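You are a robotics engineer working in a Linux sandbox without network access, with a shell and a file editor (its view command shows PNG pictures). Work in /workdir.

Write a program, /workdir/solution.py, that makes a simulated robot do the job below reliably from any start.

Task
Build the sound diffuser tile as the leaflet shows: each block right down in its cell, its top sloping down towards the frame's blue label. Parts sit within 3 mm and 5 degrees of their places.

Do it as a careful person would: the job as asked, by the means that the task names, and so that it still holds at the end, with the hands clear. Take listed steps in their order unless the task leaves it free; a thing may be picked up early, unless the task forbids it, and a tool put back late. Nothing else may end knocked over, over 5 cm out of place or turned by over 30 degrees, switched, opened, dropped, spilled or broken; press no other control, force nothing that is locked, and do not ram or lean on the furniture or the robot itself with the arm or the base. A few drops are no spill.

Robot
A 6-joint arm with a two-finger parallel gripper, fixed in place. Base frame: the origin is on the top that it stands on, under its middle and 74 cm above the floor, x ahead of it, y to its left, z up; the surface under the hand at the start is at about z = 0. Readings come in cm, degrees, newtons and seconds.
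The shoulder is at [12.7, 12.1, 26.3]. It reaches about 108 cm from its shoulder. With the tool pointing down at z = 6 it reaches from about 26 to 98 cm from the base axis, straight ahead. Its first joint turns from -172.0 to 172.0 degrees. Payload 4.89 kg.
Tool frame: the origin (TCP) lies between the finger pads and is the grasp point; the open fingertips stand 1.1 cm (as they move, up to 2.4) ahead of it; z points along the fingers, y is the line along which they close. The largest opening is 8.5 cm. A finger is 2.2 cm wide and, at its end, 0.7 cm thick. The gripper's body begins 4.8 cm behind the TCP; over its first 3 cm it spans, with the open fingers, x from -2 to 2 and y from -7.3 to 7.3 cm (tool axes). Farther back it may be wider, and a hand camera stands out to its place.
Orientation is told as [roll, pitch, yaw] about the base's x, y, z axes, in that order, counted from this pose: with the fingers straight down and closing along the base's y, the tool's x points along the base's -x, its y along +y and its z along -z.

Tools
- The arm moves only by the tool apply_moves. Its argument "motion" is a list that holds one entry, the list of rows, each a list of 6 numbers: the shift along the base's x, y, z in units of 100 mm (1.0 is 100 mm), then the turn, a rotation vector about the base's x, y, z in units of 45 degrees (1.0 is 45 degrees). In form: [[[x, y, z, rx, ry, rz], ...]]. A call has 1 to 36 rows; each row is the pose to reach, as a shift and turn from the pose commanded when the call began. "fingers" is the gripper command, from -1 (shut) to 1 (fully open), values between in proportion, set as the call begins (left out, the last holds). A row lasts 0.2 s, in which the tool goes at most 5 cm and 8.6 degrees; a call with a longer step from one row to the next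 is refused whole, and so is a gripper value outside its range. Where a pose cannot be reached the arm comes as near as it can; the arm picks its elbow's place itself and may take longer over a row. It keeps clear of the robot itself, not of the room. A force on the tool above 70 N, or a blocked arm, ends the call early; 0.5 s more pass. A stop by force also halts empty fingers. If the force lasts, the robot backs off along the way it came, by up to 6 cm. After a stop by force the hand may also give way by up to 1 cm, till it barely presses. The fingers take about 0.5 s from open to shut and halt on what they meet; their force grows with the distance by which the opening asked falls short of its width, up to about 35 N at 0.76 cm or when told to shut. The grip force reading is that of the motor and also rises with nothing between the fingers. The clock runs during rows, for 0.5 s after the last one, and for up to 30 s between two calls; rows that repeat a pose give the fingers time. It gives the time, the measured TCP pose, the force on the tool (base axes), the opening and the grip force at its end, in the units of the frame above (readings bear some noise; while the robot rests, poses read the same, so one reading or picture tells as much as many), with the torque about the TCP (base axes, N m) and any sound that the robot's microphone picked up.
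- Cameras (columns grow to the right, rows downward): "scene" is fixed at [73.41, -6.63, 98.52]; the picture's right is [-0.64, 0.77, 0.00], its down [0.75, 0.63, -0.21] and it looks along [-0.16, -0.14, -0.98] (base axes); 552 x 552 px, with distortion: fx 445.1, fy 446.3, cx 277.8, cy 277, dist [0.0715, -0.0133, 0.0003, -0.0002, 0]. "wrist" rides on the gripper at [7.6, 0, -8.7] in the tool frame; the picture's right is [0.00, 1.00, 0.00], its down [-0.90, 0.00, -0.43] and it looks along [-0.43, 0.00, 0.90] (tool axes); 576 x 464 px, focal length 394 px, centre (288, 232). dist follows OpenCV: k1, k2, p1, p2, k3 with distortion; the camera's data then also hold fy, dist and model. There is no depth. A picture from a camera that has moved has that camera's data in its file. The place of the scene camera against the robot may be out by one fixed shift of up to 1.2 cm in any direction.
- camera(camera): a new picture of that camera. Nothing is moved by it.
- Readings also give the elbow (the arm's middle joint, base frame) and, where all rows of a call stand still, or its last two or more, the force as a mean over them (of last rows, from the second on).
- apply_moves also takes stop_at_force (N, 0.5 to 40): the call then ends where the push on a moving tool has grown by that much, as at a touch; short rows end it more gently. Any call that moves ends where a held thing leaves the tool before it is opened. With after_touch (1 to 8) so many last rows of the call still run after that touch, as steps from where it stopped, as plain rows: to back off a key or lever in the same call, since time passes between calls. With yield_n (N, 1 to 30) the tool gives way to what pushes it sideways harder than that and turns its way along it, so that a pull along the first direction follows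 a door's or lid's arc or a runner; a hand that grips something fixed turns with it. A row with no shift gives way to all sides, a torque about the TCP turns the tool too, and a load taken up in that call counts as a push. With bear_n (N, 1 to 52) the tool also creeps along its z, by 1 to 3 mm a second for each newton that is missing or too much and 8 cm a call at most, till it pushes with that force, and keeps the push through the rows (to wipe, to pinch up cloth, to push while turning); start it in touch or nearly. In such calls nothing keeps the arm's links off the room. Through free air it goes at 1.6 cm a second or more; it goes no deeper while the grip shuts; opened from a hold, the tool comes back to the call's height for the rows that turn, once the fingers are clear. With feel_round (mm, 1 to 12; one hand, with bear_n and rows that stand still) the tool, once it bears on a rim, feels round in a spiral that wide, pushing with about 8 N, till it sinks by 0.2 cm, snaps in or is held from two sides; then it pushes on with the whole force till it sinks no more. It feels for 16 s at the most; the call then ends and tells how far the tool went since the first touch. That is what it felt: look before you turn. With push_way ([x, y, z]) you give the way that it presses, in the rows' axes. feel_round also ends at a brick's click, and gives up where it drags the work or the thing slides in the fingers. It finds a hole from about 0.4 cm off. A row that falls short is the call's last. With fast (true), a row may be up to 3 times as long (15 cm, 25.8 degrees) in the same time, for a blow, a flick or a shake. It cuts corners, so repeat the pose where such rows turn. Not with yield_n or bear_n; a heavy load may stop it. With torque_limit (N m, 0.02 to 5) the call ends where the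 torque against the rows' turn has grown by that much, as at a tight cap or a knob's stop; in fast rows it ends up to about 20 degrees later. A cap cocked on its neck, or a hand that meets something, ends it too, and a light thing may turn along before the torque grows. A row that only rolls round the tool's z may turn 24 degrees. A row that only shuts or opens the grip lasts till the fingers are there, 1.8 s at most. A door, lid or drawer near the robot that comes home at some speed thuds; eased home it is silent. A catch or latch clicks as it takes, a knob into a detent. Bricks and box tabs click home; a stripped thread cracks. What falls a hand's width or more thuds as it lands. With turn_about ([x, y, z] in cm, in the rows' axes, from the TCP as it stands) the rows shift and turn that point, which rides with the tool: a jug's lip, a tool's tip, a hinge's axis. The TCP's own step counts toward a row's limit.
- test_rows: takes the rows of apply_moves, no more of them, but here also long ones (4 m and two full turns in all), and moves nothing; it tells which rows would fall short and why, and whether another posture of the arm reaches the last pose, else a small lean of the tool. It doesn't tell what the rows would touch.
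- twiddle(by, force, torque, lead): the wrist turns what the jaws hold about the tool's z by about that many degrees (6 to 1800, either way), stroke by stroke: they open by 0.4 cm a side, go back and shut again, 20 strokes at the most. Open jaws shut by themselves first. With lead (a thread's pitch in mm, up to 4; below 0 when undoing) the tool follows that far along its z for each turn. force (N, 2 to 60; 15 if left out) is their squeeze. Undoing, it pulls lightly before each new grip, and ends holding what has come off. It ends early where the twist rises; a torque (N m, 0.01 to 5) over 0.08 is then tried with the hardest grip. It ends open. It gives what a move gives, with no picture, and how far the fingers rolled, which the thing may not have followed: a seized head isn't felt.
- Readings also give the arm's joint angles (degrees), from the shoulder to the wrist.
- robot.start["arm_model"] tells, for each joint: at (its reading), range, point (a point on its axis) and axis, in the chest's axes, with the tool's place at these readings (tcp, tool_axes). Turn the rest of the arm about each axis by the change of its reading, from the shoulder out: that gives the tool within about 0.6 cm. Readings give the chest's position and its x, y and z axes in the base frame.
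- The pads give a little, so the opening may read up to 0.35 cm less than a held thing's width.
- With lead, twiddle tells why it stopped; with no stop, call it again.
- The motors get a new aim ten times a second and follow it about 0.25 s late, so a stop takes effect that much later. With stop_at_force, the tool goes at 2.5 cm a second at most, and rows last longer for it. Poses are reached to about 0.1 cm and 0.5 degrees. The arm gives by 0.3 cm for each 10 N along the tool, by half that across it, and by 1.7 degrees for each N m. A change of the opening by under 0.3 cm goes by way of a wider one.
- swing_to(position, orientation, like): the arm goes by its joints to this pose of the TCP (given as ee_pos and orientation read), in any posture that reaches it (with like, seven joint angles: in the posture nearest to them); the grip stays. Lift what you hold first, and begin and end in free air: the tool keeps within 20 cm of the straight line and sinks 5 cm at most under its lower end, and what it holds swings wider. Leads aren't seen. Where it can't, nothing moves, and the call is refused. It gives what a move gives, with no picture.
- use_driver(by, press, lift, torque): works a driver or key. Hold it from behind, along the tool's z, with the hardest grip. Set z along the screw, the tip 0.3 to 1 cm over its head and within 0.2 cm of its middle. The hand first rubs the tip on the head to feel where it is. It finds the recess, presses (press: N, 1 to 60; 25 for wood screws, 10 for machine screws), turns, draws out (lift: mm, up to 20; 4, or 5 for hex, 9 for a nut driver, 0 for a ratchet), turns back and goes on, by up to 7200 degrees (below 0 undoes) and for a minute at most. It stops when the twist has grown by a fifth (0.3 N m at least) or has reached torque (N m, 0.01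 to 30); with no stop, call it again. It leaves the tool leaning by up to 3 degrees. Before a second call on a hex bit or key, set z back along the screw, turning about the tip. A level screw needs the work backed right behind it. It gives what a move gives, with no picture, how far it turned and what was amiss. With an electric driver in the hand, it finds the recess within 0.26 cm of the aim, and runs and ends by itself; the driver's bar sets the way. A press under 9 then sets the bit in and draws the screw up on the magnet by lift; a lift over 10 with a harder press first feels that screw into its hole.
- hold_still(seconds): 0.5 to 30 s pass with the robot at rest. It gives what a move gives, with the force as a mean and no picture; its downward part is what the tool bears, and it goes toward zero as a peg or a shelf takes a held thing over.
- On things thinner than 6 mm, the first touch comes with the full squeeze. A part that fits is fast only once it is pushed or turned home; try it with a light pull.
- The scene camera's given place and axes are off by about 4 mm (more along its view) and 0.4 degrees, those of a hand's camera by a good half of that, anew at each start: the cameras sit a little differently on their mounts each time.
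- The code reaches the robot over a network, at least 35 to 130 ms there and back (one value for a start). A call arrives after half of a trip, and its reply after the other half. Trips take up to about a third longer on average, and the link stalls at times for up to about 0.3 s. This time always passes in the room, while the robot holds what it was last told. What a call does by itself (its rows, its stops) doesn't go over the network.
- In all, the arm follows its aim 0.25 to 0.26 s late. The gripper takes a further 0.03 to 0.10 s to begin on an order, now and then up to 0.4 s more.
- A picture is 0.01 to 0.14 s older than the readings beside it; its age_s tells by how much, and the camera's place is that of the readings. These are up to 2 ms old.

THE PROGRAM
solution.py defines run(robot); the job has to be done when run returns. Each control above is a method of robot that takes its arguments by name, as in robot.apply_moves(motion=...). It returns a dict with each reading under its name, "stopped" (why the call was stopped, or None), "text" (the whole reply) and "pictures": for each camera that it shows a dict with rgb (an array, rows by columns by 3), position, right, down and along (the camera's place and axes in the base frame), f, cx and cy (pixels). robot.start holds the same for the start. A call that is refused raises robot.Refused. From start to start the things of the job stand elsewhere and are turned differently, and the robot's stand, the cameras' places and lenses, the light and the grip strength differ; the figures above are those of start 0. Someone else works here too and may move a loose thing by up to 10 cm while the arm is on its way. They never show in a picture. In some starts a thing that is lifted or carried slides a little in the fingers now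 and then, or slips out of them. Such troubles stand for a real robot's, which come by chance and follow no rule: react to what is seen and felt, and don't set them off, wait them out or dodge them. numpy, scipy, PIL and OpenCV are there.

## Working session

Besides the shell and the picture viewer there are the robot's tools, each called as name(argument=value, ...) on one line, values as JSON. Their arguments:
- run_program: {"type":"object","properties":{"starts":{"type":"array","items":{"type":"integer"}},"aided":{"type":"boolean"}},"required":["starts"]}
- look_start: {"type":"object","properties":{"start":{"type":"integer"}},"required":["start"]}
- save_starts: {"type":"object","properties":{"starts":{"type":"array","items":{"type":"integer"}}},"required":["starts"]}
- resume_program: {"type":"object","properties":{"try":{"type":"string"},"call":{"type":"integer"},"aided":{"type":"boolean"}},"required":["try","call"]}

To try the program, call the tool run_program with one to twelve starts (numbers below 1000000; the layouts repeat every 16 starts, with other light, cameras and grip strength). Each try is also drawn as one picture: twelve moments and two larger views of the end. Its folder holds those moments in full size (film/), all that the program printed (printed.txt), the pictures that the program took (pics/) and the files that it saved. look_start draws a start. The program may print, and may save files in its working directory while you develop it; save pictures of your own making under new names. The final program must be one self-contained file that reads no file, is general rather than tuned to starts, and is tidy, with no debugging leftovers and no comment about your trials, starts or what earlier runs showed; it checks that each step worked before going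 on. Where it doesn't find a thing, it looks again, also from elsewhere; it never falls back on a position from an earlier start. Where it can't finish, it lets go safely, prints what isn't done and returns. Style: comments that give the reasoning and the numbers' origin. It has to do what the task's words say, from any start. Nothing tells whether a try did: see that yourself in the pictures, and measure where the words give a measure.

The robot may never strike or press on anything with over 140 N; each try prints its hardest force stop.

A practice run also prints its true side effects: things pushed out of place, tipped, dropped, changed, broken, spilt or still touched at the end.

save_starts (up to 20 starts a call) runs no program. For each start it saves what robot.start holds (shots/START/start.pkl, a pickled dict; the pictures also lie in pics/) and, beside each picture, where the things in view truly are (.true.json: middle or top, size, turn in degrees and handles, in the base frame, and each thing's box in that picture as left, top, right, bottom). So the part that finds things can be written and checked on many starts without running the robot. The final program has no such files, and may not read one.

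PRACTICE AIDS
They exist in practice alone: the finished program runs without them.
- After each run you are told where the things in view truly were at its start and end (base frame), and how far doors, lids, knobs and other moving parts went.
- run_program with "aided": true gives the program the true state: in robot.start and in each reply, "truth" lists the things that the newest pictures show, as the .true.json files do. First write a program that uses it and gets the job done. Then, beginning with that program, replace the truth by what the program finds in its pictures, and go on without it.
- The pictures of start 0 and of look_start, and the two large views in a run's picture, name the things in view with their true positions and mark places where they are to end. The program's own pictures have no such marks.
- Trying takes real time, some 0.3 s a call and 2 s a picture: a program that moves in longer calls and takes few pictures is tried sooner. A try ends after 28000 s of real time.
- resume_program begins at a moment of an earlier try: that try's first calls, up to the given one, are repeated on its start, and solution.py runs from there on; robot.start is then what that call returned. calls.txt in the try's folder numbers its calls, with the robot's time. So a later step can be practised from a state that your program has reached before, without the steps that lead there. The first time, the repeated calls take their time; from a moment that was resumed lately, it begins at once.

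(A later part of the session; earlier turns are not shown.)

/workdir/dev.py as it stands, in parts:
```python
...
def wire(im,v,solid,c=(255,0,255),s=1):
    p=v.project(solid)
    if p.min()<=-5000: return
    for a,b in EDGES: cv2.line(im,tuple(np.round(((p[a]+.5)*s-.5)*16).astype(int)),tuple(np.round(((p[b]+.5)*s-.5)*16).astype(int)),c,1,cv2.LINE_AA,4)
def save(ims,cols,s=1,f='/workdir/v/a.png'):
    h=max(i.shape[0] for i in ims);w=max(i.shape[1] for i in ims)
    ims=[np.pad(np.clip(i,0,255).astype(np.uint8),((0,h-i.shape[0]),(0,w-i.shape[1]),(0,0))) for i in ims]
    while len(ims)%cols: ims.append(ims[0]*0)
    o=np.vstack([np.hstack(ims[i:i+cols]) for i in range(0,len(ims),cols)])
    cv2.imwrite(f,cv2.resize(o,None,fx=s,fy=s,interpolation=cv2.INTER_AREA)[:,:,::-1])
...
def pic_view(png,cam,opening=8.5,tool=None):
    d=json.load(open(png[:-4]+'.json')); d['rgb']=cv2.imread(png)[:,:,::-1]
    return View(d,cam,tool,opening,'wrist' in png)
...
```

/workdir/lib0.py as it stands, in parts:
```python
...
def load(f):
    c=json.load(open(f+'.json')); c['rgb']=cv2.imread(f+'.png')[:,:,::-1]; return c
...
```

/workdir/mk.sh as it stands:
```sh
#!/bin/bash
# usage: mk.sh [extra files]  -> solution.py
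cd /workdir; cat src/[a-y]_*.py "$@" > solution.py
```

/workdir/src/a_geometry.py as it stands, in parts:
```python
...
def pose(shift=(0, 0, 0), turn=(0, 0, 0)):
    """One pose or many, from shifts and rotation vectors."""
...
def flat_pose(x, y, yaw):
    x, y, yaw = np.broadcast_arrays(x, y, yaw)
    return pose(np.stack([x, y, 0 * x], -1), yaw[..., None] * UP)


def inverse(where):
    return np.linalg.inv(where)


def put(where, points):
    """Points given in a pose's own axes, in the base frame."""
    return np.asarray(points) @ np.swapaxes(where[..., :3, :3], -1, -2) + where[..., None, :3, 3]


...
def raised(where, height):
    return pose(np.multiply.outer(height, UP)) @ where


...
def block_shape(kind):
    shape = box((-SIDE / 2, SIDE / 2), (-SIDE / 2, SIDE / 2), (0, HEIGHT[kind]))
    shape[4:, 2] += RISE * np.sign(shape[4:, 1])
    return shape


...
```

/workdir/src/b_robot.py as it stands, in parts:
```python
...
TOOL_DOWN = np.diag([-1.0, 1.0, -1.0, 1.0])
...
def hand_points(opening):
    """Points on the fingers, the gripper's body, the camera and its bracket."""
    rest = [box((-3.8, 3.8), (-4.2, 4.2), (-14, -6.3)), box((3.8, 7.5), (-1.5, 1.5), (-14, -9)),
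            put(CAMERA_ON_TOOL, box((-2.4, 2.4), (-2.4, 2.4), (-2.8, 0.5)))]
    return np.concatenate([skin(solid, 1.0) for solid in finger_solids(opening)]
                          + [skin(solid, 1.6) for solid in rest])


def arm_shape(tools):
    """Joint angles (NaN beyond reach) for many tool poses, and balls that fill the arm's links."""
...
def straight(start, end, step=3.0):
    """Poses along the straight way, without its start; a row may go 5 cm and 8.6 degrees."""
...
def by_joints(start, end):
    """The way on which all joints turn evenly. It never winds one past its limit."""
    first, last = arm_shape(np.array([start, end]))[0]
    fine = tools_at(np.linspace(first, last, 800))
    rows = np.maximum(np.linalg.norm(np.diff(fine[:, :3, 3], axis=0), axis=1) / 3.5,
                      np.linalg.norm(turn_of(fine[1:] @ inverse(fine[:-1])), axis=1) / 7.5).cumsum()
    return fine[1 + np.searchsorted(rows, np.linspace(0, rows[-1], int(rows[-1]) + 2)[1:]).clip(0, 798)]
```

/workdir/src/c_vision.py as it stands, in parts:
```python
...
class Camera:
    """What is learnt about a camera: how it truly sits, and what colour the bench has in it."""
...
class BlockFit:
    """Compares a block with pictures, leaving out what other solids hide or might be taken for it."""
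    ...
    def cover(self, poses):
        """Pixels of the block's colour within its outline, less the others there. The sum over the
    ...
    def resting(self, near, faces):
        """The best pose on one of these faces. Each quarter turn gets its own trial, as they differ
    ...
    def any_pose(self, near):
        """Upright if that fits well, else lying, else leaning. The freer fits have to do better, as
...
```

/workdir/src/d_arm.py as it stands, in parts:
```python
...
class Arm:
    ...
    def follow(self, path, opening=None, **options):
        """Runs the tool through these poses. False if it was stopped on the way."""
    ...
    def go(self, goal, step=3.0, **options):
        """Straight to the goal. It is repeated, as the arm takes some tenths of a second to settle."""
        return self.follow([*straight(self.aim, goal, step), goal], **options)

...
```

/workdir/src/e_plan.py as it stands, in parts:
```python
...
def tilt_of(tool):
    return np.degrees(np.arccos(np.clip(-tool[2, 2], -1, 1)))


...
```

```bash
cd /workdir && cat dev.py && cat dry.py && cat runs/011_start3/log.txt && cat runs/011_start3/printed.txt | head -50; nproc; free -g
```

```text
import glob,pickle,json,time,sys
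import numpy as np
np.set_printoptions(precision=2,suppress=True,linewidth=200)
for f in sorted(glob.glob('/workdir/src/[a-y]_*.py')): exec(compile(open(f).read(),f,'exec'))
KN={'short':'yellow','medium':'teal','tall':'white','tallest':'red'}
def tool_of(r): return pose(r['ee_pos'],Rotation.from_euler('xyz',r['orientation'],degrees=True).as_rotvec(degrees=True))@TOOL_DOWN
COL={'yellow':(255,230,0),'teal':(0,220,220),'white':(255,255,255),'red':(255,0,0),'blue':(0,0,255),'dark':(150,0,150),'wood':(70,50,20)}
def classes(v):
    o=sum(v.colour[k][...,None]*np.array(c) for k,c in COL.items())+(1-v.open)[...,None]*np.array([0,90,0])
    return np.clip(o,0,255).astype(np.uint8)
def wire(im,v,solid,c=(255,0,255),s=1):
    p=v.project(solid)
    if p.min()<=-5000: return
    for a,b in EDGES: cv2.line(im,tuple(np.round(((p[a]+.5)*s-.5)*16).astype(int)),tuple(np.round(((p[b]+.5)*s-.5)*16).astype(int)),c,1,cv2.LINE_AA,4)
def save(ims,cols,s=1,f='/workdir/v/a.png'):
    h=max(i.shape[0] for i in ims);w=max(i.shape[1] for i in ims)
    ims=[np.pad(np.clip(i,0,255).astype(np.uint8),((0,h-i.shape[0]),(0,w-i.shape[1]),(0,0))) for i in ims]
    while len(ims)%cols: ims.append(ims[0]*0)
    o=np.vstack([np.hstack(ims[i:i+cols]) for i in range(0,len(ims),cols)])
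    cv2.imwrite(f,cv2.resize(o,None,fx=s,fy=s,interpolation=cv2.INTER_AREA)[:,:,::-1])
def things(s):
    T={}
    for c in ('scene','wrist'):
        for t in json.load(open(f'/workdir/shots/{s}/pics/000_{c}.true.json'))['things']: T[(t['name'],tuple(t['centre']))]=t
    return list(T.values())
def true_frame(T):
    f=[t for t in T if t['name']=='diffuser frame']
    return flat_pose(f[0]['centre'][0],f[0]['centre'][1],f[0]['yaw']) if f else None
def true_blocks(T): return [Block(KN[t['name'].split()[0]],flat_pose(t['centre'][0],t['centre'][1],t['yaw'])) for t in T if t['name'].endswith('diffuser block')]
def tones(v):
    logs=np.log(v.image+4); tone=np.dstack([logs[...,0]-logs[...,1],logs[...,1]-logs[...,2],logs[...,1]])
    return (tone-v.camera.wood).astype(np.float32)
def start_view(s,c='scene'):
    d=pickle.load(open(f'/workdir/shots/{s}/start.pkl','rb')); return View(d['pictures'][c],Camera(.9),tool_of(d),8.5,c=='wrist')
def log_views(s):
    L=pickle.load(open(f'/workdir/runs/004_start{s}/log.pkl','rb')); cams={'scene':Camera(.9),'wrist':Camera(.3)}; V=[]; T={}
    for r in L[1:]:
        n=list(r['pictures'])[0]; v=View(r['pictures'][n],cams[n],tool_of(r['arm']),8.5,n=='wrist'); v.tag=r['tag']; V.append(v)
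        for t in r['truth']: T[(t['name'],tuple(t['centre']))]=t
    return V,list(T.values())
def pic_view(png,cam,opening=8.5,tool=None):
    d=json.load(open(png[:-4]+'.json')); d['rgb']=cv2.imread(png)[:,:,::-1]
    return View(d,cam,tool,opening,'wrist' in png)
def note(*a): pass
PLAN={c:{'w':'white','y':'yellow','r':'red','t':'teal'}[k] for c,k in zip(CELLS,'wyrt-rtwtyw-') if k!='-'}
exec(open('dev.py').read())
def bench_of(s):
    a,b=things(s),things(s+16); T=list({(t['name'],tuple(t['centre'])):t for t in a+b}.values())
    B=Bench(); B.frame=true_frame(T); B.loose=true_blocks(T); B.plan=dict(PLAN); B.views=[start_view(s),start_view(s+16),start_view(s,'wrist')]
    l=[t for t in T if t['name']=='leaflet']
    B.leaflet=flat_pose(*l[0]['centre'][:2],l[0]['yaw'])@pose((0,-9.35,0)) if l else {0:flat_pose(63.2,-47.85,-179),9:flat_pose(58.3,-48.05,-179),14:flat_pose(42.8,63.,-91.1)}[s]
    return B
def play(B,verbose=True):
    now=tools_at(np.array([[-30,-24,108,84,90,0]]))[0]; out=[]
    def go(goal,pts):
        nonlocal now
        p=route(now,goal,pts,B.solids()); now=goal
        if p is None: out.append('NOROUTE')
    def do(m):
        nonlocal now
        t=m.block.pose@m.grip.pose; go(backed_off(t,HOVER),hand_points(8.5)); B.loose.remove(m.block); now=raised(t,3.5)
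        pts=np.vstack([hand_points(m.grip.width),skin(put(inverse(m.grip.pose),block_shape(m.block.kind)),1.5)])
        g=m.goal@m.grip.pose
        if m.cell:
            tops=[FLOOR+HEIGHT[o]+RISE for at,o in B.placed.items() if abs(np.subtract(at,m.cell)).max()<2]
            go(raised(g,max([RIM,*tops])+1.5-FLOOR),pts); B.placed[m.cell]=m.block.kind
        else: go(raised(g,3.5),pts); B.loose.append(Block(m.block.kind,m.goal))
        now=backed_off(g,HOVER)
        out.append(f"{m.block.kind[0] if m.cell else m.block.kind[0].upper()+'>'}{'' if m.grip.cost<6 else '#%d'%m.grip.cost}{'' if tilt_of(t)<1 else '/%d'%round(tilt_of(t))}")
    for _ in range(25):
        if not B.open_cells() or not any(b.kind==B.plan[B.open_cells()[0]] for b in B.loose): break
        try:
            if not B.frame_has_room(B.frame):
                goal=B.better_frame_pose(); swept=put(straight(B.frame,goal,1.),FRAME_SHAPE)
                hit=[b for b in B.loose if min(distance_to(s,skin(b.solid,1.)).min() for s in swept)<.6]
                if hit: do(B.move_aside(hit[0],B.ways_to_take(hit[0]),swept)); continue
                g=B.wall_grip(goal); out.append(f'PULL({gap_between(goal,B.frame):.1f},{angle_between(goal,B.frame):.0f})'); B.frame=goal
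            else: do(B.next_move())
        except Setback as e: out.append(str(e)); break
    return ' '.join(out)
if __name__=='__main__':
  for s in map(int,sys.argv[1:]) if sys.argv[1:] else range(16):
    t=time.time(); B=bench_of(s); print(s,len(B.loose),play(B),len(B.placed),f'{time.time()-t:.1f}s',flush=True)
7s t=5 bearings 0 0.61 True
24s t=21 frame 0.88 [-0.14 -0.16] 0.55
24s t=21 cameras [-0.03 -0.22 -0.34 -0.1  -0.5   0.18] [-0.37  0.1   0.14 -0.3   0.06 -0.04]
31s t=29 leaflet 0.72 [  4.34 -64.41] 135.95 wyrt-rtwtyw-
42s t=38 SETBACK the arm was stopped on its way None
59s t=52 frame 0.66 [-0.21 -0.02] 1.13
71s t=52 survey False [('r', 32.3, -80.9, 5.6, -38, True), ('r', -6.7, -44.9, 5.6, 108, True), ('t', 42.5, -65.6, 3.1, 1, True), ('t', 24.0, -31.8, 3.1, -51, True), ('t', 3.9, -35.0, 3.1, 57, True), ('y', 32.7, -41.4, 1.8, -112, True), ('y', 10.3, -30.5, 1.8, 104, True), ('w', 31.9, -71.9, 4.3, 38, True), ('w', 27.3, -65.9, 4.3, 134, True)]
105s t=87 frame 0.70 [-0.27 -0.07] 0.92
128s t=87 survey True [('r', 32.3, -80.9, 5.6, -38, True), ('r', -6.7, -44.8, 5.6, 107, True), ('t', 42.4, -65.6, 3.1, 1, True), ('t', 4.0, -34.9, 3.1, 58, True), ('t', 24.1, -31.8, 3.1, -50, True), ('y', 32.8, -41.4, 1.8, -111, True), ('y', 10.4, -30.5, 1.8, 103, True), ('w', 31.8, -71.8, 4.3, 37, True), ('w', 27.3, -65.9, 4.3, 134, True), ('w', -10.1, -27.2, 4.3, 17, True)]
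152s t=118 examine yellow 0.90 0.10 1.25
158s t=124 before closing 0.70 0.01
168s t=132 SETBACK the arm was stopped on its way stopped in row 7: the held thing left the tool; the commanded pose is now the measured one
191s t=153 frame 0.77 [-0.5   0.23] 0.61
195s t=153 survey True [('r', -6.6, -44.8, 5.6, 108, True), ('r', 32.3, -80.9, 5.6, -38, True), ('t', 24.1, -31.8, 3.1, -52, True), ('t', 42.4, -65.7, 3.1, 1, True), ('t', 4.1, -34.9, 3.1, 58, True), ('y', 27.0, -45.6, 1.8, -21, True), ('y', 10.5, -30.5, 1.8, 104, True), ('w', 27.3, -65.8, 4.3, 134, True), ('w', 31.9, -71.9, 4.3, 37, True), ('w', -10.0, -27.3, 4.3, 17, True)]
204s t=163 examine yellow 0.80 3.42 179.81
210s t=169 examine yellow 0.90 0.07 0.94
216s t=174 before closing 0.84 0.02
226s t=182 hold 0.93 [ 0.04  0.04 -0.04] 1.15
226s t=182 frame 0.80 [0.05 0.09] 0.15
232s t=188   push {} 0.02
232s t=188 in (0, 1) 1.31 0.02 [-0.65  1.5   8.52]
236s t=192 frame 0.89 [-0.01 -0.02] 0.06
236s t=192 seat 0.85 [-0.    0.01  0.13] 0.54
243s t=199 examine yellow 0.78 0.27 0.49
248s t=204 before closing 0.67 0.14
262s t=214 hold 0.72 [-0.07  0.07  0.19] 0.57
264s t=216 down 1.42
264s t=216 SETBACK the block didn't reach the bench stopped in row 5: the force on the tool changed by as much as was asked; the commanded pose now lies on the row's line, as far along as the tool got
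283s t=229 frame 0.84 [-0.26  0.19] 0.69
286s t=229 survey True [('r', -6.7, -44.8, 5.6, 107, True), ('r', 32.2, -80.8, 5.6, -38, True), ('t', 42.3, -65.6, 3.1, -88, True), ('t', 4.0, -34.9, 3.1, 58, True), ('t', 24.0, -31.7, 3.1, 39, True), ('w', 27.3, -65.8, 4.3, 134, True), ('w', 31.8, -71.9, 4.3, 37, True), ('w', -10.1, -27.3, 4.3, 17, True)]
289s t=229 hold 0.76 [-0.19 -0.01  0.65] 6.29
297s t=238 hold 0.74 [-0.03 -0.02  0.03] 0.50
299s t=240 down 0.97
299s t=240 SETBACK the block didn't reach the bench stopped in row 7: the force on the tool changed by as much as was asked; the commanded pose now lies on the row's line, as far along as the tool got
322s t=254 frame 0.81 [-0.23  0.16] 1.22
334s t=254 survey True [('r', 32.3, -80.9, 5.6, -38, True), ('r', -6.6, -44.8, 5.6, 108, True), ('t', 42.3, -65.6, 3.1, 2, True), ('t', 24.1, -31.8, 3.1, -51, True), ('t', 4.1, -34.9, 3.1, 58, True), ('w', 31.8, -71.9, 4.3, 36, True), ('w', 27.3, -65.9, 4.3, 133, True), ('w', 79.9, -75.6, 2.2, 45, False)]
345s t=254 hold 0.75 [-0.03 -0.03  0.07] 0.76
350s t=270 SETBACK the arm was stopped on its way stopped in row 14: the held thing left the tool; the commanded pose is now the measured one
366s t=283 frame 0.79 [0.13 0.3 ] 0.27
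372s t=283 survey False [('r', 32.2, -80.9, 5.6, -38, True), ('r', -6.7, -44.8, 5.6, 106, True), ('t', 42.3, -65.7, 3.1, 0, True), ('t', 3.9, -34.9, 3.1, 58, True), ('w', 31.8, -71.9, 4.3, 37, True), ('w', 27.3, -65.9, 4.3, 133, True), ('w', -10.2, -27.3, 4.3, 17, True)]
388s t=300 frame 0.80 [0.15 0.22] 0.03
397s t=300 survey False [('r', -6.7, -44.8, 5.6, 109, True), ('r', 32.2, -80.9, 5.6, -38, True), ('t', 42.3, -65.6, 3.1, 1, True), ('t', 3.8, -35.1, 3.1, 148, True), ('t', 23.9, -31.6, 3.1, -51, True), ('w', 31.8, -71.9, 4.3, 37, True), ('w', 27.2, -65.9, 4.3, 133, True), ('w', -10.1, -27.3, 4.3, 17, True)]
415s t=320 frame 0.76 [-0.01  0.13] 1.30
428s t=320 survey False [('r', -6.7, -44.8, 5.6, 109, True), ('r', 32.2, -80.8, 5.6, -38, True), ('t', 42.3, -65.6, 3.1, 0, True), ('t', 3.9, -34.9, 3.1, 58, True), ('t', 24.0, -31.6, 3.1, -52, True), ('w', 31.8, -71.8, 4.3, 37, True), ('w', 27.2, -65.8, 4.3, 134, True), ('w', -10.1, -27.2, 4.3, 17, True)]
428s t=320 SETBACK no yellow block can be gripped None
460s t=351 frame 0.76 [-0.13  0.01] 0.44
471s t=351 survey False [('r', 32.3, -80.8, 5.6, -38, True), ('r', -6.7, -44.8, 5.6, 108, True), ('t', 42.4, -65.6, 3.1, 1, True), ('t', 24.2, -31.7, 3.1, 40, True), ('t', 4.0, -34.9, 3.1, 58, True), ('y', 4.0, -21.1, 1.8, -170, True), ('w', 31.8, -71.8, 4.3, -55, True), ('w', 27.4, -65.9, 4.3, 133, True)]
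493s t=372 frame 0.79 [-0.18  0.  ] 0.56
498s t=372 survey True [('r', 32.3, -80.8, 5.6, -38, True), ('r', -6.7, -44.8, 5.6, 108, True), ('t', 42.3, -65.6, 3.1, 0, True), ('t', 3.9, -34.9, 3.1, 58, True), ('t', 24.1, -31.8, 3.1, -51, True), ('y', 4.0, -21.1, 1.8, -170, True), ('w', 31.8, -71.9, 4.3, 36, True), ('w', 27.3, -65.9, 4.3, 133, True), ('w', -10.1, -27.3, 4.3, 17, True)]
499s t=372 SETBACK there is no clear way None
518s t=390 frame 0.84 [-0.16  0.16] 0.96
522s t=390 survey True [('r', 32.2, -80.8, 5.6, -38, True), ('r', -6.7, -44.8, 5.6, 107, True), ('t', 42.3, -65.6, 3.1, 1, True), ('t', 24.0, -31.6, 3.1, -50, True), ('t', 3.9, -34.9, 3.1, 58, True), ('y', 3.8, -21.1, 1.8, -168, True), ('w', 31.8, -71.8, 4.3, 37, True), ('w', 27.2, -65.8, 4.3, 133, True), ('w', 44.7, -20.4, 4.3, 44, True)]
530s t=399 examine teal 0.93 0.03 0.55
536s t=404 before closing 0.88 0.03
547s t=412 hold 0.97 [-0.01  0.01  0.01] 0.53
551s t=414 down 1.07
551s t=414 SETBACK the block didn't reach the bench stopped in row 8: the force on the tool changed by as much as was asked; the commanded pose now lies on the row's line, as far along as the tool got
578s t=430 frame 0.76 [-0.41 -0.14] 1.38
590s t=430 survey False [('r', -6.6, -44.9, 5.6, 108, True), ('r', 32.2, -80.9, 5.6, -38, True), ('t', 42.3, -65.6, 3.1, 1, True), ('w', 31.7, -71.8, 4.3, -55, True), ('w', 27.2, -65.8, 4.3, 133, True), ('t', 24.1, -31.8, 3.1, -51, True), ('w', 51.4, -25.9, 0.7, 57, False)]
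620s t=457 frame 0.75 [-0.41 -0.02] 0.99
653s t=457 survey False [('r', -6.7, -44.8, 5.6, 108, True), ('r', 32.2, -80.9, 5.6, -38, True), ('t', 42.3, -65.6, 3.1, 1, True), ('t', 24.1, -31.8, 3.1, -51, True), ('w', 31.7, -71.8, 4.3, 36, True), ('w', 27.2, -65.8, 4.3, 133, True), ('w', 50.1, -26.1, 4.3, 129, True)]
697s t=501 frame 0.76 [-0.31 -0.09] 0.46
748s t=501 survey False [('r', -6.7, -44.8, 5.6, 108, True), ('r', 32.2, -80.9, 5.6, -38, True), ('t', 42.3, -65.6, 3.1, 1, True), ('t', 24.1, -31.8, 3.1, -51, True), ('w', 31.8, -71.9, 4.3, 36, True), ('w', 27.3, -65.9, 4.3, 134, True), ('w', 51.3, -27.4, 2.2, 135, False)]
774s t=501 hold 0.72 [-0.16  0.    0.49] 2.00
785s t=540 hold 0.87 [-0.15  0.    0.68] 1.44
787s t=543 down 0.07
790s t=546 SETBACK no yellow block can be gripped None
807s t=565 frame 0.70 [0.14 0.2 ] 2.05
811s t=565 survey True [('r', 32.3, -81.0, 5.6, -38, True), ('r', -6.7, -44.9, 5.6, 107, True), ('t', 42.4, -65.7, 3.1, 0, True), ('t', 35.7, -36.3, 3.1, -140, True), ('t', 24.1, -31.9, 3.1, 37, True), ('y', 3.4, -21.2, 1.8, -80, True), ('w', 31.9, -71.9, 4.3, 37, True), ('w', 27.3, -66.0, 4.3, 133, True), ('w', -10.1, -27.2, 4.3, 17, True)]
812s t=565 SETBACK no yellow block can be gripped None
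832s t=588 frame 0.76 [-0.4  -0.01] 0.90
841s t=588 survey False [('r', 32.2, -80.8, 5.6, -38, True), ('r', -6.6, -44.8, 5.6, 107, True), ('t', 24.1, -31.7, 3.1, -50, True), ('t', 35.6, -36.2, 3.1, -139, True), ('t', 42.3, -65.6, 3.1, 0, True), ('w', 31.8, -71.8, 4.3, 36, True), ('w', 27.2, -65.8, 4.3, 133, True), ('w', -10.0, -27.3, 4.3, 17, True)]
861s t=612 frame 0.75 [ 0.23 -0.17] 0.74
877s t=612 survey False [('r', 32.2, -80.8, 5.6, -38, True), ('r', -6.6, -44.8, 5.6, 107, True), ('t', 24.1, -31.8, 3.1, -50, True), ('t', 42.3, -65.6, 3.1, 1, True), ('t', 35.7, -36.2, 3.1, -139, True), ('w', 31.8, -71.8, 4.3, 36, True), ('w', 27.2, -65.8, 4.3, 133, True), ('w', -10.1, -27.3, 4.3, 17, True)]
907s t=639 frame 0.74 [0.03 0.2 ] 0.18
930s t=639 survey False [('r', 32.2, -80.8, 5.6, -38, True), ('r', -6.7, -44.8, 5.6, 108, True), ('t', 42.3, -65.7, 3.1, 1, True), ('t', 24.1, -31.8, 3.1, -50, True), ('t', 35.7, -36.2, 3.1, -139, True), ('w', 31.8, -71.8, 4.3, 37, True), ('w', 27.2, -65.8, 4.3, 133, True), ('w', -10.1, -27.3, 4.3, 17, True)]
930s t=639 SETBACK no yellow block can be gripped None
Looking again: the arm was stopped on its way.
Looking again: the arm was stopped on its way.
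Looking again: the block didn't reach the bench.
Looking again: the block didn't reach the bench.
Looking again: the arm was stopped on its way.
Looking again: no yellow block can be gripped.
Looking again: there is no clear way.
Looking again: the block didn't reach the bench.
Looking again: no yellow block can be gripped.
Looking again: no yellow block can be gripped.
Looking again: no yellow block can be gripped.
Giving up: no yellow block can be gripped.
Cells not filled: [(2, 1), (0, 3), (1, 2), (2, 0), (0, 0), (1, 3), (2, 2), (0, 2), (1, 1)]
2
               total        used        free      shared  buff/cache   available
Mem:               3           0           3           0           0           3
Swap:              0           0           0
```

```bash
cd /workdir && cat runs/011_start3/calls.txt | cut -c1-220 | head -150
```

```text
1 1.6 s apply_moves
2 5.0 s apply_moves
3 5.2 s camera
4 9.8 s apply_moves
5 9.9 s camera
6 13.0 s apply_moves
7 13.1 s camera
8 17.1 s apply_moves
9 17.2 s camera
10 21.1 s apply_moves
11 21.2 s camera
12 25.2 s apply_moves
13 28.6 s apply_moves
14 28.8 s camera
15 32.5 s apply_moves
16 32.6 s camera
17 32.8 s camera
18 35.9 s apply_moves
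19 36.0 s camera
20 38.4 s apply_moves
21 39.4 s apply_moves
22 42.1 s apply_moves
23 42.3 s camera
24 42.4 s camera
25 46.3 s apply_moves
26 46.5 s camera
27 49.4 s apply_moves
28 52.2 s apply_moves
29 52.3 s camera
30 52.6 s camera
31 68.6 s apply_moves
32 72.1 s apply_moves
33 72.2 s camera
34 72.4 s camera
35 75.5 s apply_moves
36 78.5 s apply_moves
37 78.7 s camera
38 82.9 s apply_moves
39 86.8 s apply_moves
40 86.9 s camera
41 87.1 s camera
42 114.7 s apply_moves
43 118.5 s apply_moves
44 118.6 s camera
45 119.8 s apply_moves
46 123.6 s apply_moves
47 123.8 s camera
48 125.2 s apply_moves
49 126.9 s apply_moves
50 130.0 s apply_moves
51 131.9 s apply_moves
52 133.6 s apply_moves
53 137.2 s apply_moves
54 137.4 s camera
55 137.5 s camera
56 140.8 s apply_moves
57 144.1 s apply_moves
58 144.2 s camera
59 148.6 s apply_moves
60 152.9 s apply_moves
61 153.0 s camera
62 153.2 s camera
63 159.9 s apply_moves
64 163.2 s apply_moves
65 163.3 s camera
66 166.5 s apply_moves
67 169.3 s apply_moves
68 169.5 s camera
69 170.6 s apply_moves
70 174.2 s apply_moves
71 174.4 s camera
72 176.2 s apply_moves
73 177.8 s apply_moves
74 182.3 s apply_moves
75 182.4 s camera
76 185.2 s apply_moves
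77 187.8 s apply_moves
78 189.5 s apply_moves
79 191.5 s apply_moves
80 191.7 s camera
81 195.8 s apply_moves
82 199.0 s apply_moves
83 199.2 s camera
84 200.4 s apply_moves
85 204.1 s apply_moves
86 204.2 s camera
87 206.0 s apply_moves
88 207.7 s apply_moves
89 211.1 s apply_moves
90 214.3 s apply_moves
91 214.5 s camera
92 216.2 s apply_moves
93 217.7 s apply_moves
94 221.7 s apply_moves
95 221.8 s camera
96 222.0 s camera
97 225.0 s apply_moves
98 225.2 s camera
99 228.7 s apply_moves
100 228.8 s camera
101 229.0 s camera
102 231.9 s camera
103 235.1 s apply_moves
104 237.9 s apply_moves
105 238.0 s camera
106 240.2 s apply_moves
107 241.8 s apply_moves
108 246.1 s apply_moves
109 246.2 s camera
110 246.4 s camera
111 250.7 s apply_moves
112 250.8 s camera
113 253.7 s apply_moves
114 253.8 s camera
115 254.0 s camera
116 266.0 s camera
117 269.5 s apply_moves
118 271.1 s apply_moves
119 275.4 s apply_moves
120 275.6 s camera
121 275.7 s camera
122 278.8 s apply_moves
123 279.0 s camera
124 282.8 s apply_moves
125 282.9 s camera
126 283.0 s camera
127 291.2 s apply_moves
128 291.4 s camera
129 291.6 s camera
130 294.7 s apply_moves
131 294.8 s camera
132 299.5 s apply_moves
133 299.6 s camera
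134 299.8 s camera
135 312.9 s apply_moves
136 313.0 s camera
137 313.2 s camera
138 315.7 s apply_moves
139 315.8 s camera
140 320.2 s apply_moves
141 320.3 s camera
142 320.5 s camera
143 335.0 s apply_moves
144 337.7 s apply_moves
145 337.8 s camera
146 338.0 s camera
147 341.3 s apply_moves
148 344.5 s apply_moves
149 344.7 s camera
150 347.9 s apply_moves
```

```bash
cd /workdir && ls runs/011_start3/pics | head -60 | tr '\n' ' '; ls runs/011_start3; cat mont.py; cat exp_common.py
```

```text
000_scene.json 000_scene.png 000_wrist.json 000_wrist.png 004_scene.json 004_scene.png 006_wrist.json 006_wrist.png 009_wrist.json 009_wrist.png 011_wrist.json 011_wrist.png 014_wrist.json 014_wrist.png 018_wrist.json 018_wrist.png 020_wrist.json 020_wrist.png 021_scene.json 021_scene.png 023_wrist.json 023_wrist.png 028_wrist.json 028_wrist.png 029_scene.json 029_scene.png 031_wrist.json 031_wrist.png 035_wrist.json 035_wrist.png 036_scene.json 036_scene.png 040_wrist.json 040_wrist.png 041_scene.json 041_scene.png 045_wrist.json 045_wrist.png 049_wrist.json 049_wrist.png 050_scene.json 050_scene.png 054_wrist.json 054_wrist.png 058_wrist.json 058_wrist.png 066_wrist.json 066_wrist.png 067_scene.json 067_scene.png 070_wrist.json 070_wrist.png 074_wrist.json 074_wrist.png 075_scene.json 075_scene.png 079_wrist.json 079_wrist.png 082_wrist.json 082_wrist.png calls.txt
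film
film.png
log.txt
pics
printed.txt
solution.py
import sys,cv2,numpy as np
out=sys.argv[1]; cols=int(sys.argv[2]); s=float(sys.argv[3]); fs=sys.argv[4:]
ims=[cv2.resize(cv2.imread(f),None,fx=s,fy=s,interpolation=cv2.INTER_CUBIC if s>1 else cv2.INTER_AREA) for f in fs]
h=max(i.shape[0] for i in ims);w=max(i.shape[1] for i in ims)
ims=[cv2.putText(np.ascontiguousarray(np.pad(i,((0,h-i.shape[0]),(0,w-i.shape[1]),(0,0)))),f.split('/')[-1][:-4],(2,12),0,.45,(255,0,255),1) for i,f in zip(ims,fs)]
while len(ims)%cols: ims.append(ims[0]*0)
cv2.imwrite(out,np.vstack([np.hstack(ims[i:i+cols]) for i in range(0,len(ims),cols)]))

import pickle,time
np.set_printoptions(precision=2,suppress=True,linewidth=200)
KN={'short':'yellow','medium':'teal','tall':'white','tallest':'red'}
def hand(x,y,z,yaw): return flat_pose(x,y,yaw)@raised(TOOL_DOWN,z)
def looking(point,yaw,dist,tilt=0):
    t=flat_pose(0,0,yaw)@pose(turn=(0,tilt,0))@TOOL_DOWN
    return pose(np.asarray(point)-put(t@CAMERA_ON_TOOL,[(0,0,dist)])[0])@t
def travel(arm,goal,h=24):
    a=raised(arm.aim,max(0,h-arm.aim[2,3])); b=raised(goal,max(0,h-goal[2,3]))
    ok=arm.follow([*straight(arm.aim,a),*by_joints(a,b),*straight(b,goal),goal])
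    if not ok: print('travel stop',arm.reply['text'][:300])
def calibrate(arm,F):
    V=[]
    for yaw,tilt in ((-150,0),(-90,10),(-30,0),(-90,-5)):
        travel(arm,looking(F[:3,3]+RIM*UP,yaw,32,tilt)); V.append(arm.look())
    G,q=climb(lambda P:agreement(V,tile_marks({}),P).sum(1),F,F,ON_BENCH*(1,1,0,0,0,3))
    G,sup=fit_tile(V,G,{},[],ON_BENCH*(1,1,0,0,0,3),(10,6,4,3,2,2),True)
    print('frame',G[:2,3],yaw_of(G),sup,arm.cameras['wrist'].error); return G
def rel(a,b):
    d=inverse(a)@b; return np.r_[d[:3,3]*10,turn_of(d)]
def st(arm): return f"z {arm.tool[2,3]:.2f} F {arm.force} T {arm.reply['ft_torque']} w {arm.opening} {str(arm.reply['stopped'])[:17]}"
def pick(arm,kind,near,gy=-90,over=1.75):
    grip=raised(flat_pose(0,0,gy)@TOOL_DOWN,HEIGHT[kind]-over+2.2)
    for _ in range(3):
        arm.go(raised(arm.aim,max(0,18-arm.aim[2,3])))
        T=arm.robot.camera(camera='scene')['truth']+arm.robot.camera(camera='wrist')['truth']
        t=min([t for t in T if t['name'].endswith('diffuser block') and KN[t['name'].split()[0]]==kind],key=lambda t:np.hypot(*(np.array(t['centre'][:2])-near)))
        B=flat_pose(*t['centre'][:2],t['yaw'])
        travel(arm,raised(B@grip,8),20); v=arm.look()
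        B2,q=BlockFit(kind,[v],B[:3,3]+3*UP,[],[]).resting(B[:3,3],[0]); print('block',rel(B,B2),q)
        if q<.6: continue
        B=B2; arm.grip(6.5); arm.go(B@grip)
        v=arm.look(); B3,q=BlockFit(kind,[v],B[:3,3]+3*UP,[],[]).polish(B,B,ON_BENCH*(.3,.3,0,0,0,2)); print('open',rel(B,B3),q,'tool',rel(B@grip,arm.tool))
        if q>.5: break
    arm.grip(0); print(st(arm),arm.reply['grasp_force'])
    return grip,inverse(arm.tool)@B3
def inhand(arm,kind,held,grip,tag=''):
    v=arm.look(); W=v.tool@held
    W2,q=BlockFit(kind,[v],W[:3,3]+3*UP,[],[]).polish(W,W@pose((0,0,HEIGHT[kind]-1)),np.array([.1,.2,.2,2,.5,.5]))
    print(tag,'inhand',round(q,2),'rel grip',rel(inverse(grip),inverse(v.tool)@W2)); return v,inverse(v.tool)@W2
```

```bash
cd /workdir && ls runs/011_start3/pics/*wrist.png | sed -n 15,30p | tr '\n' ' '; python - <<'E'
import json,glob
for f in sorted(glob.glob('runs/011_start3/pics/*wrist.json'))[14:32]:
    d=json.load(open(f)); print(f[-14:],[round(x,1) for x in d['position']],[round(x,2) for x in d['along']])
E
```

```text
runs/011_start3/pics/054_wrist.png runs/011_start3/pics/058_wrist.png runs/011_start3/pics/066_wrist.png runs/011_start3/pics/070_wrist.png runs/011_start3/pics/074_wrist.png runs/011_start3/pics/079_wrist.png runs/011_start3/pics/082_wrist.png runs/011_start3/pics/086_wrist.png runs/011_start3/pics/090_wrist.png runs/011_start3/pics/096_wrist.png runs/011_start3/pics/100_wrist.png runs/011_start3/pics/103_wrist.png runs/011_start3/pics/109_wrist.png runs/011_start3/pics/114_wrist.png runs/011_start3/pics/117_wrist.png runs/011_start3/pics/119_wrist.png 054_wrist.json [25.8, -38.6, 20.8] [0.4, -0.16, -0.9]
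058_wrist.json [25.9, -38.4, 12.7] [0.4, -0.17, -0.9]
066_wrist.json [29.1, -66.8, 52.4] [0.37, -0.21, -0.9]
070_wrist.json [29.4, -47.8, 52.4] [-0.41, 0.11, -0.9]
074_wrist.json [0.8, -29.8, 54.8] [0.02, 0.02, -1.0]
079_wrist.json [29.7, -38.5, 20.8] [-0.15, -0.4, -0.9]
082_wrist.json [3.2, -32.3, 20.9] [0.41, 0.1, -0.9]
086_wrist.json [3.0, -32.2, 12.9] [0.42, 0.1, -0.9]
090_wrist.json [7.6, -67.7, 17.0] [0.3, 0.32, -0.9]
096_wrist.json [7.7, -67.3, 21.6] [0.29, 0.3, -0.91]
100_wrist.json [30.6, -35.6, 17.4] [-0.19, -0.53, -0.83]
103_wrist.json [30.1, -36.5, 9.5] [-0.19, -0.53, -0.83]
109_wrist.json [31.7, -49.5, 16.6] [0.56, 0.1, -0.82]
114_wrist.json [53.2, -60.6, 52.2] [-0.37, -0.22, -0.9]
117_wrist.json [30.2, -43.1, 52.3] [-0.3, -0.3, -0.9]
119_wrist.json [15.3, -13.4, 46.4] [-0.46, -0.46, -0.76]
121_wrist.json [15.3, -13.4, 46.4] [-0.46, -0.46, -0.76]
124_wrist.json [26.9, -49.3, 18.2] [0.3, 0.35, -0.88]
```

```bash
cd /workdir/runs/011_start3/pics && python /workdir/mont.py /workdir/v/a.png 3 0.8 054_wrist.png 079_wrist.png 100_wrist.png 103_wrist.png 109_wrist.png 124_wrist.png
```

```text
(no output)
```

View /workdir/v/a.png

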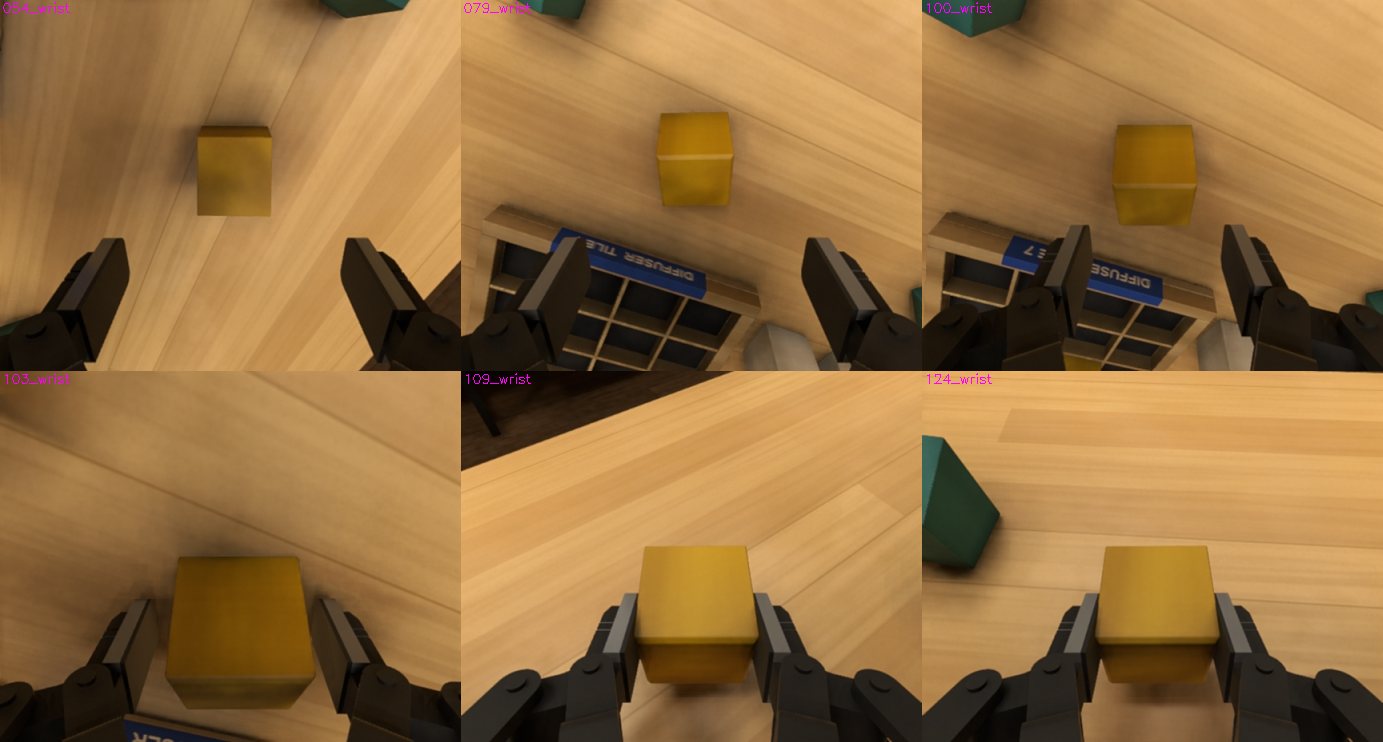

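```bash
cd /workdir && cat > exp2.py <<'E'

def run(robot):
    np.set_printoptions(precision=2,suppress=True,linewidth=200)
    arm=Arm(robot)
    def show(tag):
        T=[t for t in robot.camera(camera='wrist').get('truth',[]) if t['name'].startswith('short')]
        print(tag,'tcp',arm.tool[:3,3],'tilt',round(tilt_of(arm.tool)),'F',arm.force,'T',arm.reply['ft_torque'],'w',arm.opening,str(arm.reply['stopped'])[:30],T)
    show('start')
    for k in range(12):
        arm.go(raised(arm.aim,-0.35)); arm.follow([arm.aim]*3)
        print(k,'tcp',arm.tool[:3,3],'F',arm.force,'T',arm.reply['ft_torque'],'low',put(arm.tool,hand_points(4.5))[:,2].min().round(2),(arm_shape(arm.tool[None])[1][0,:,2]-arm_shape(arm.tool[None])[2]).min().round(2))
        if np.linalg.norm(arm.force)>12: break
    show('end'); robot.camera(camera='scene')
E
./mk.sh exp2.py
```

```text
(no output)
```

resume_program(try="011_start3", call=91, aided=true)

```text
start 3: the program ran to its end; ended at 228 s after 15 calls; force stops 0; side effects: tile block0 is still touched; picture: runs/012_start3/film.png
truly, at the start (base frame, cm): diffuser frame middle [14.2, -57.0, 1.3], turned 137.0 degrees; short diffuser block middle [32.7, -41.3, 2.3], turned -113.0 degrees; short diffuser block middle [10.4, -30.5, 2.3], turned 104.0 degrees; medium diffuser block middle [24.1, -31.8, 3.5], turned -51.0 degrees; medium diffuser block middle [42.3, -65.6, 3.5], turned 0.0 degrees; medium diffuser block middle [4.0, -35.0, 3.5], turned 58.0 degrees; tall diffuser block middle [27.3, -65.9, 4.8], turned 134.0 degrees; tall diffuser block middle [-10.1, -27.3, 4.8], turned 17.0 degrees; tall diffuser block middle [31.8, -71.9, 4.8], turned 36.0 degrees; tallest diffuser block middle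 [-6.7, -44.8, 6.0], turned 108.0 degrees; tallest diffuser block middle [32.3, -80.8, 6.0], turned -38.0 degrees; leaflet middle [-2.2, -71.5, 20.3], turned 135.0 degrees
truly, at the end (base frame, cm): diffuser frame middle [14.2, -57.1, 1.3], turned 137.0 degrees; short diffuser block middle [12.6, -62.3, 3.4], turned 137.0 degrees; medium diffuser block middle [24.1, -31.8, 3.5], turned -51.0 degrees; medium diffuser block middle [42.3, -65.6, 3.5], turned 0.0 degrees; medium diffuser block middle [4.0, -35.0, 3.5], turned 58.0 degrees; tall diffuser block middle [27.3, -65.9, 4.8], turned 134.0 degrees; tall diffuser block middle [31.8, -71.9, 4.8], turned 36.0 degrees; tallest diffuser block middle [32.3, -80.8, 6.0], turned -38.0 degrees; leaflet middle [-2.2, -71.5, 20.3], turned 135.0 degrees
start tcp [ 35.51 -48.89   5.87] tilt 60 F [-0.1  0.3  0.6] T [-0.01, -0.02, 0.0] w 0.0 None [{'name': 'short diffuser block', 'centre': [21.0, -53.2, 4.9], 'size': [4.5, 4.5, 4.6], 'yaw': 163.0, 'tilt': 0, 'foot_top_z': [2.6, 7.2]}, {'name': 'short diffuser block', 'centre': [12.6, -62.3, 3.4], 'size': [4.5, 4.5, 4.6], 'yaw': 137.0, 'tilt': 0, 'foot_top_z': [1.1, 5.7]}]
0 tcp [ 35.46 -48.93   5.48] F [ 0.02 -0.12  0.06] T [0.02, -0.02, 0.02] low 3.42 7.58
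1 tcp [ 35.46 -48.85   5.05] F [0.28 0.28 0.02] T [-0.01, -0.01, 0.02] low 2.99 7.15
2 tcp [ 35.46 -48.87   4.75] F [-0.06  0.19  0.29] T [0.02, 0.02, 0.0] low 2.69 6.85
3 tcp [ 35.45 -48.91   4.52] F [1.38 1.25 4.98] T [-0.17, 0.61, -0.1] low 2.42 6.83
4 tcp [ 35.51 -48.89   4.24] F [3.6  2.98 9.25] T [-0.4, 1.13, -0.26] low 2.11 6.74
5 tcp [ 35.51 -48.93   3.93] F [ 4.31  4.66 12.14] T [-0.5, 1.46, -0.36] low 1.78 6.56
end tcp [ 35.51 -48.93   3.93] tilt 58 F [ 4.31  4.66 12.14] T [-0.5, 1.46, -0.36] w 0.0 None [{'name': 'short diffuser block', 'centre': [21.0, -53.2, 5.1], 'size': [4.5, 4.5, 4.6], 'yaw': 164.0, 'tilt': 12, 'foot_top_z': [2.2, 8.0]}, {'name': 'short diffuser block', 'centre': [12.6, -62.3, 3.4], 'size': [4.5, 4.5, 4.6], 'yaw': 137.0, 'tilt': 0, 'foot_top_z': [1.1, 5.7]}]
```

```bash
cd /workdir && cat > exp2.py <<'E'

def run(robot):
    np.set_printoptions(precision=2,suppress=True,linewidth=200)
    arm=Arm(robot)
    for tilt,yaw in ((60,190),(45,190)):
        goal=flat_pose(38,-52,yaw)@pose((0,0,6),(0,tilt,0))@TOOL_DOWN
        print(goal[:3,2],goal[:3,0],arm_shape(goal[None])[0])
        a=raised(arm.aim,max(0,25-arm.aim[2,3])); b=raised(goal,20)
        arm.follow([*straight(arm.aim,a),*by_joints(a,b),*straight(b,goal),goal],opening=4.5)
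        ok=arm.follow([*straight(arm.aim,raised(goal,-2.7),0.5),*straight(raised(goal,-2.7),raised(goal,-3.5),0.2)],stop_at_force=4)
        print(ok,arm.tool[:3,3],arm.force,arm.reply['stopped'])
        for k in range(8):
            arm.follow([raised(arm.aim,-0.35)]*4)
            print(k,'tcp',arm.tool[:3,3],'F',arm.force,'T',arm.reply['ft_torque'],'low',put(arm.tool,hand_points(4.5))[:,2].min().round(2))
            if np.linalg.norm(arm.force)>4: break
        robot.camera(camera='scene')
        arm.go(raised(arm.aim,10))
E
./mk.sh exp2.py
```

```text
(no output)
```

resume_program(try="011_start3", call=3, aided=true)

```text
start 3: the program ran to its end; ended at 31 s after 14 calls; force stops 0; side effects: none; picture: runs/013_start3/film.png
truly, at the start (base frame, cm): diffuser frame middle [14.2, -57.0, 1.3], turned 137.0 degrees; short diffuser block middle [32.7, -41.3, 2.3], turned -113.0 degrees; short diffuser block middle [10.4, -30.5, 2.3], turned 104.0 degrees; medium diffuser block middle [24.1, -31.8, 3.5], turned -51.0 degrees; medium diffuser block middle [42.3, -65.6, 3.5], turned 0.0 degrees; medium diffuser block middle [4.0, -35.0, 3.5], turned 58.0 degrees; tall diffuser block middle [27.3, -65.9, 4.8], turned 134.0 degrees; tall diffuser block middle [-10.1, -27.3, 4.8], turned 17.0 degrees; tall diffuser block middle [31.8, -71.9, 4.8], turned 36.0 degrees; tallest diffuser block middle [-6.7, -44.8, 6.0], turned 108.0 degrees; tallest diffuser block middle [32.3, -80.8, 6.0], turned -38.0 degrees; leaflet middle [-2.2, -71.5, 20.3], turned 135.0 degrees
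truly, at the end (base frame, cm): diffuser frame middle [14.2, -57.0, 1.3], turned 137.0 degrees; short diffuser block middle [32.7, -41.3, 2.3], turned -113.0 degrees; short diffuser block middle [10.4, -30.5, 2.3], turned 104.0 degrees; medium diffuser block middle [24.1, -31.8, 3.5], turned -51.0 degrees; medium diffuser block middle [42.3, -65.6, 3.5], turned 0.0 degrees; medium diffuser block middle [4.0, -35.0, 3.5], turned 58.0 degrees; tall diffuser block middle [27.3, -65.9, 4.8], turned 134.0 degrees; tall diffuser block middle [-10.1, -27.3, 4.8], turned 17.0 degrees; tall diffuser block middle [31.8, -71.9, 4.8], turned 36.0 degrees; tallest diffuser block middle [-6.7, -44.8, 6.0], turned 108.0 degrees; tallest diffuser block middle [32.3, -80.8, 6.0], turned -38.0 degrees; leaflet middle [-2.2, -71.5, 20.3], turned 135.0 degrees
[ 0.85  0.15 -0.5 ] [0.49 0.09 0.87] [[-92.11  43.59 111.55 135.17  32.14  66.78]]
True [ 37.99 -51.85   2.62] [ 0.3  0.1 -0.5] None
0 tcp [ 38.09 -51.97   2.28] F [ 0.33  0.27 -0.01] T [-0.01, -0.01, 0.02] low 0.23
1 tcp [ 38.05 -51.96   2.01] F [0.12 1.06 3.1 ] T [0.06, -0.06, 0.04] low -0.04
2 tcp [ 38.03 -51.96   2.  ] F [ 1.97  1.43 12.56] T [0.14, -0.22, -0.04] low -0.04
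[ 0.7   0.12 -0.71] [0.7  0.12 0.71] [[-88.19  39.51 112.36 143.76  45.58  78.5 ]]
True [ 38.02 -51.91   2.64] [-0.3 -0.4 -0.5] None
0 tcp [ 38.05 -51.93   2.32] F [-0.1  -0.09  0.  ] T [-0.01, 0.0, 0.03] low -0.01
1 tcp [ 38.06 -51.97   2.3 ] F [ 0.15  2.48 11.21] T [0.09, -0.05, 0.07] low -0.03
```

```bash
cd /workdir && cat > t14.py <<'E'
exec(open('dev.py').read())
cam=Camera(.3); cam.error=np.array([-0.03,-0.22,-0.34,-0.1,-0.5,0.18]); P='runs/011_start3/pics/'
pic_view(P+'070_wrist.png',cam)
ims=[]
for n,op in (('079',8.5),('100',5.5),('103',6.5)):
    v=pic_view(P+n+'_wrist.png',cam,op); near=np.array([27,-45.6,2.])
    fit=BlockFit('yellow',[v],near,[],[])
    for faces in ([0],[1],[2],[3],[4],[5]):
        w,q=fit.resting(near,faces); print(n,faces,round(q,2),put(w,block_shape('yellow')).mean(0),round(fit.cover(w[None])[0]))
    w,q=fit.any_pose(near); im=v.image.copy(); wire(im,v,put(w,block_shape('yellow'))); ims.append(im); held=inverse(v.tool)@w
for n in ('109','121','124'):
    v=pic_view(P+n+'_wrist.png',cam,4.5); im=v.image.copy(); wire(im,v,put(v.tool@held,block_shape('yellow'))); ims.append(im)
save(ims,3,.8)
E
python t14.py
```

```text
079 [0] 0.68 [ 27.38 -44.58   1.82] 10004
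079 [1] 0.8 [ 27.09 -45.32   1.7 ] 10708
079 [2] 0.6 [ 27.52 -44.18   2.23] 9886
079 [3] 0.67 [ 27.08 -44.52   2.23] 8976
079 [4] 0.74 [ 27.21 -44.97   2.23] 10177
079 [5] 0.65 [ 27.04 -44.98   2.23] 8590
100 [0] 0.61 [ 27.18 -44.54   1.82] 11445
100 [1] 0.79 [ 27.11 -45.31   1.7 ] 12489
100 [2] 0.57 [ 27.76 -43.93   2.23] 11139
100 [3] 0.62 [ 27.46 -44.54   2.23] 11068
100 [4] 0.67 [ 27.29 -44.74   2.23] 11614
100 [5] 0.57 [ 27.6  -44.28   2.23] 11156
103 [0] 0.63 [ 27.5  -44.51   1.82] 27591
103 [1] 0.77 [ 27.13 -45.23   1.7 ] 29915
103 [2] 0.57 [ 28.06 -43.35   2.23] 27030
103 [3] 0.56 [ 28.37 -44.27   2.23] 24541
103 [4] 0.57 [ 27.86 -43.89   2.23] 28418
103 [5] 0.58 [ 27.76 -44.17   2.23] 23634
```

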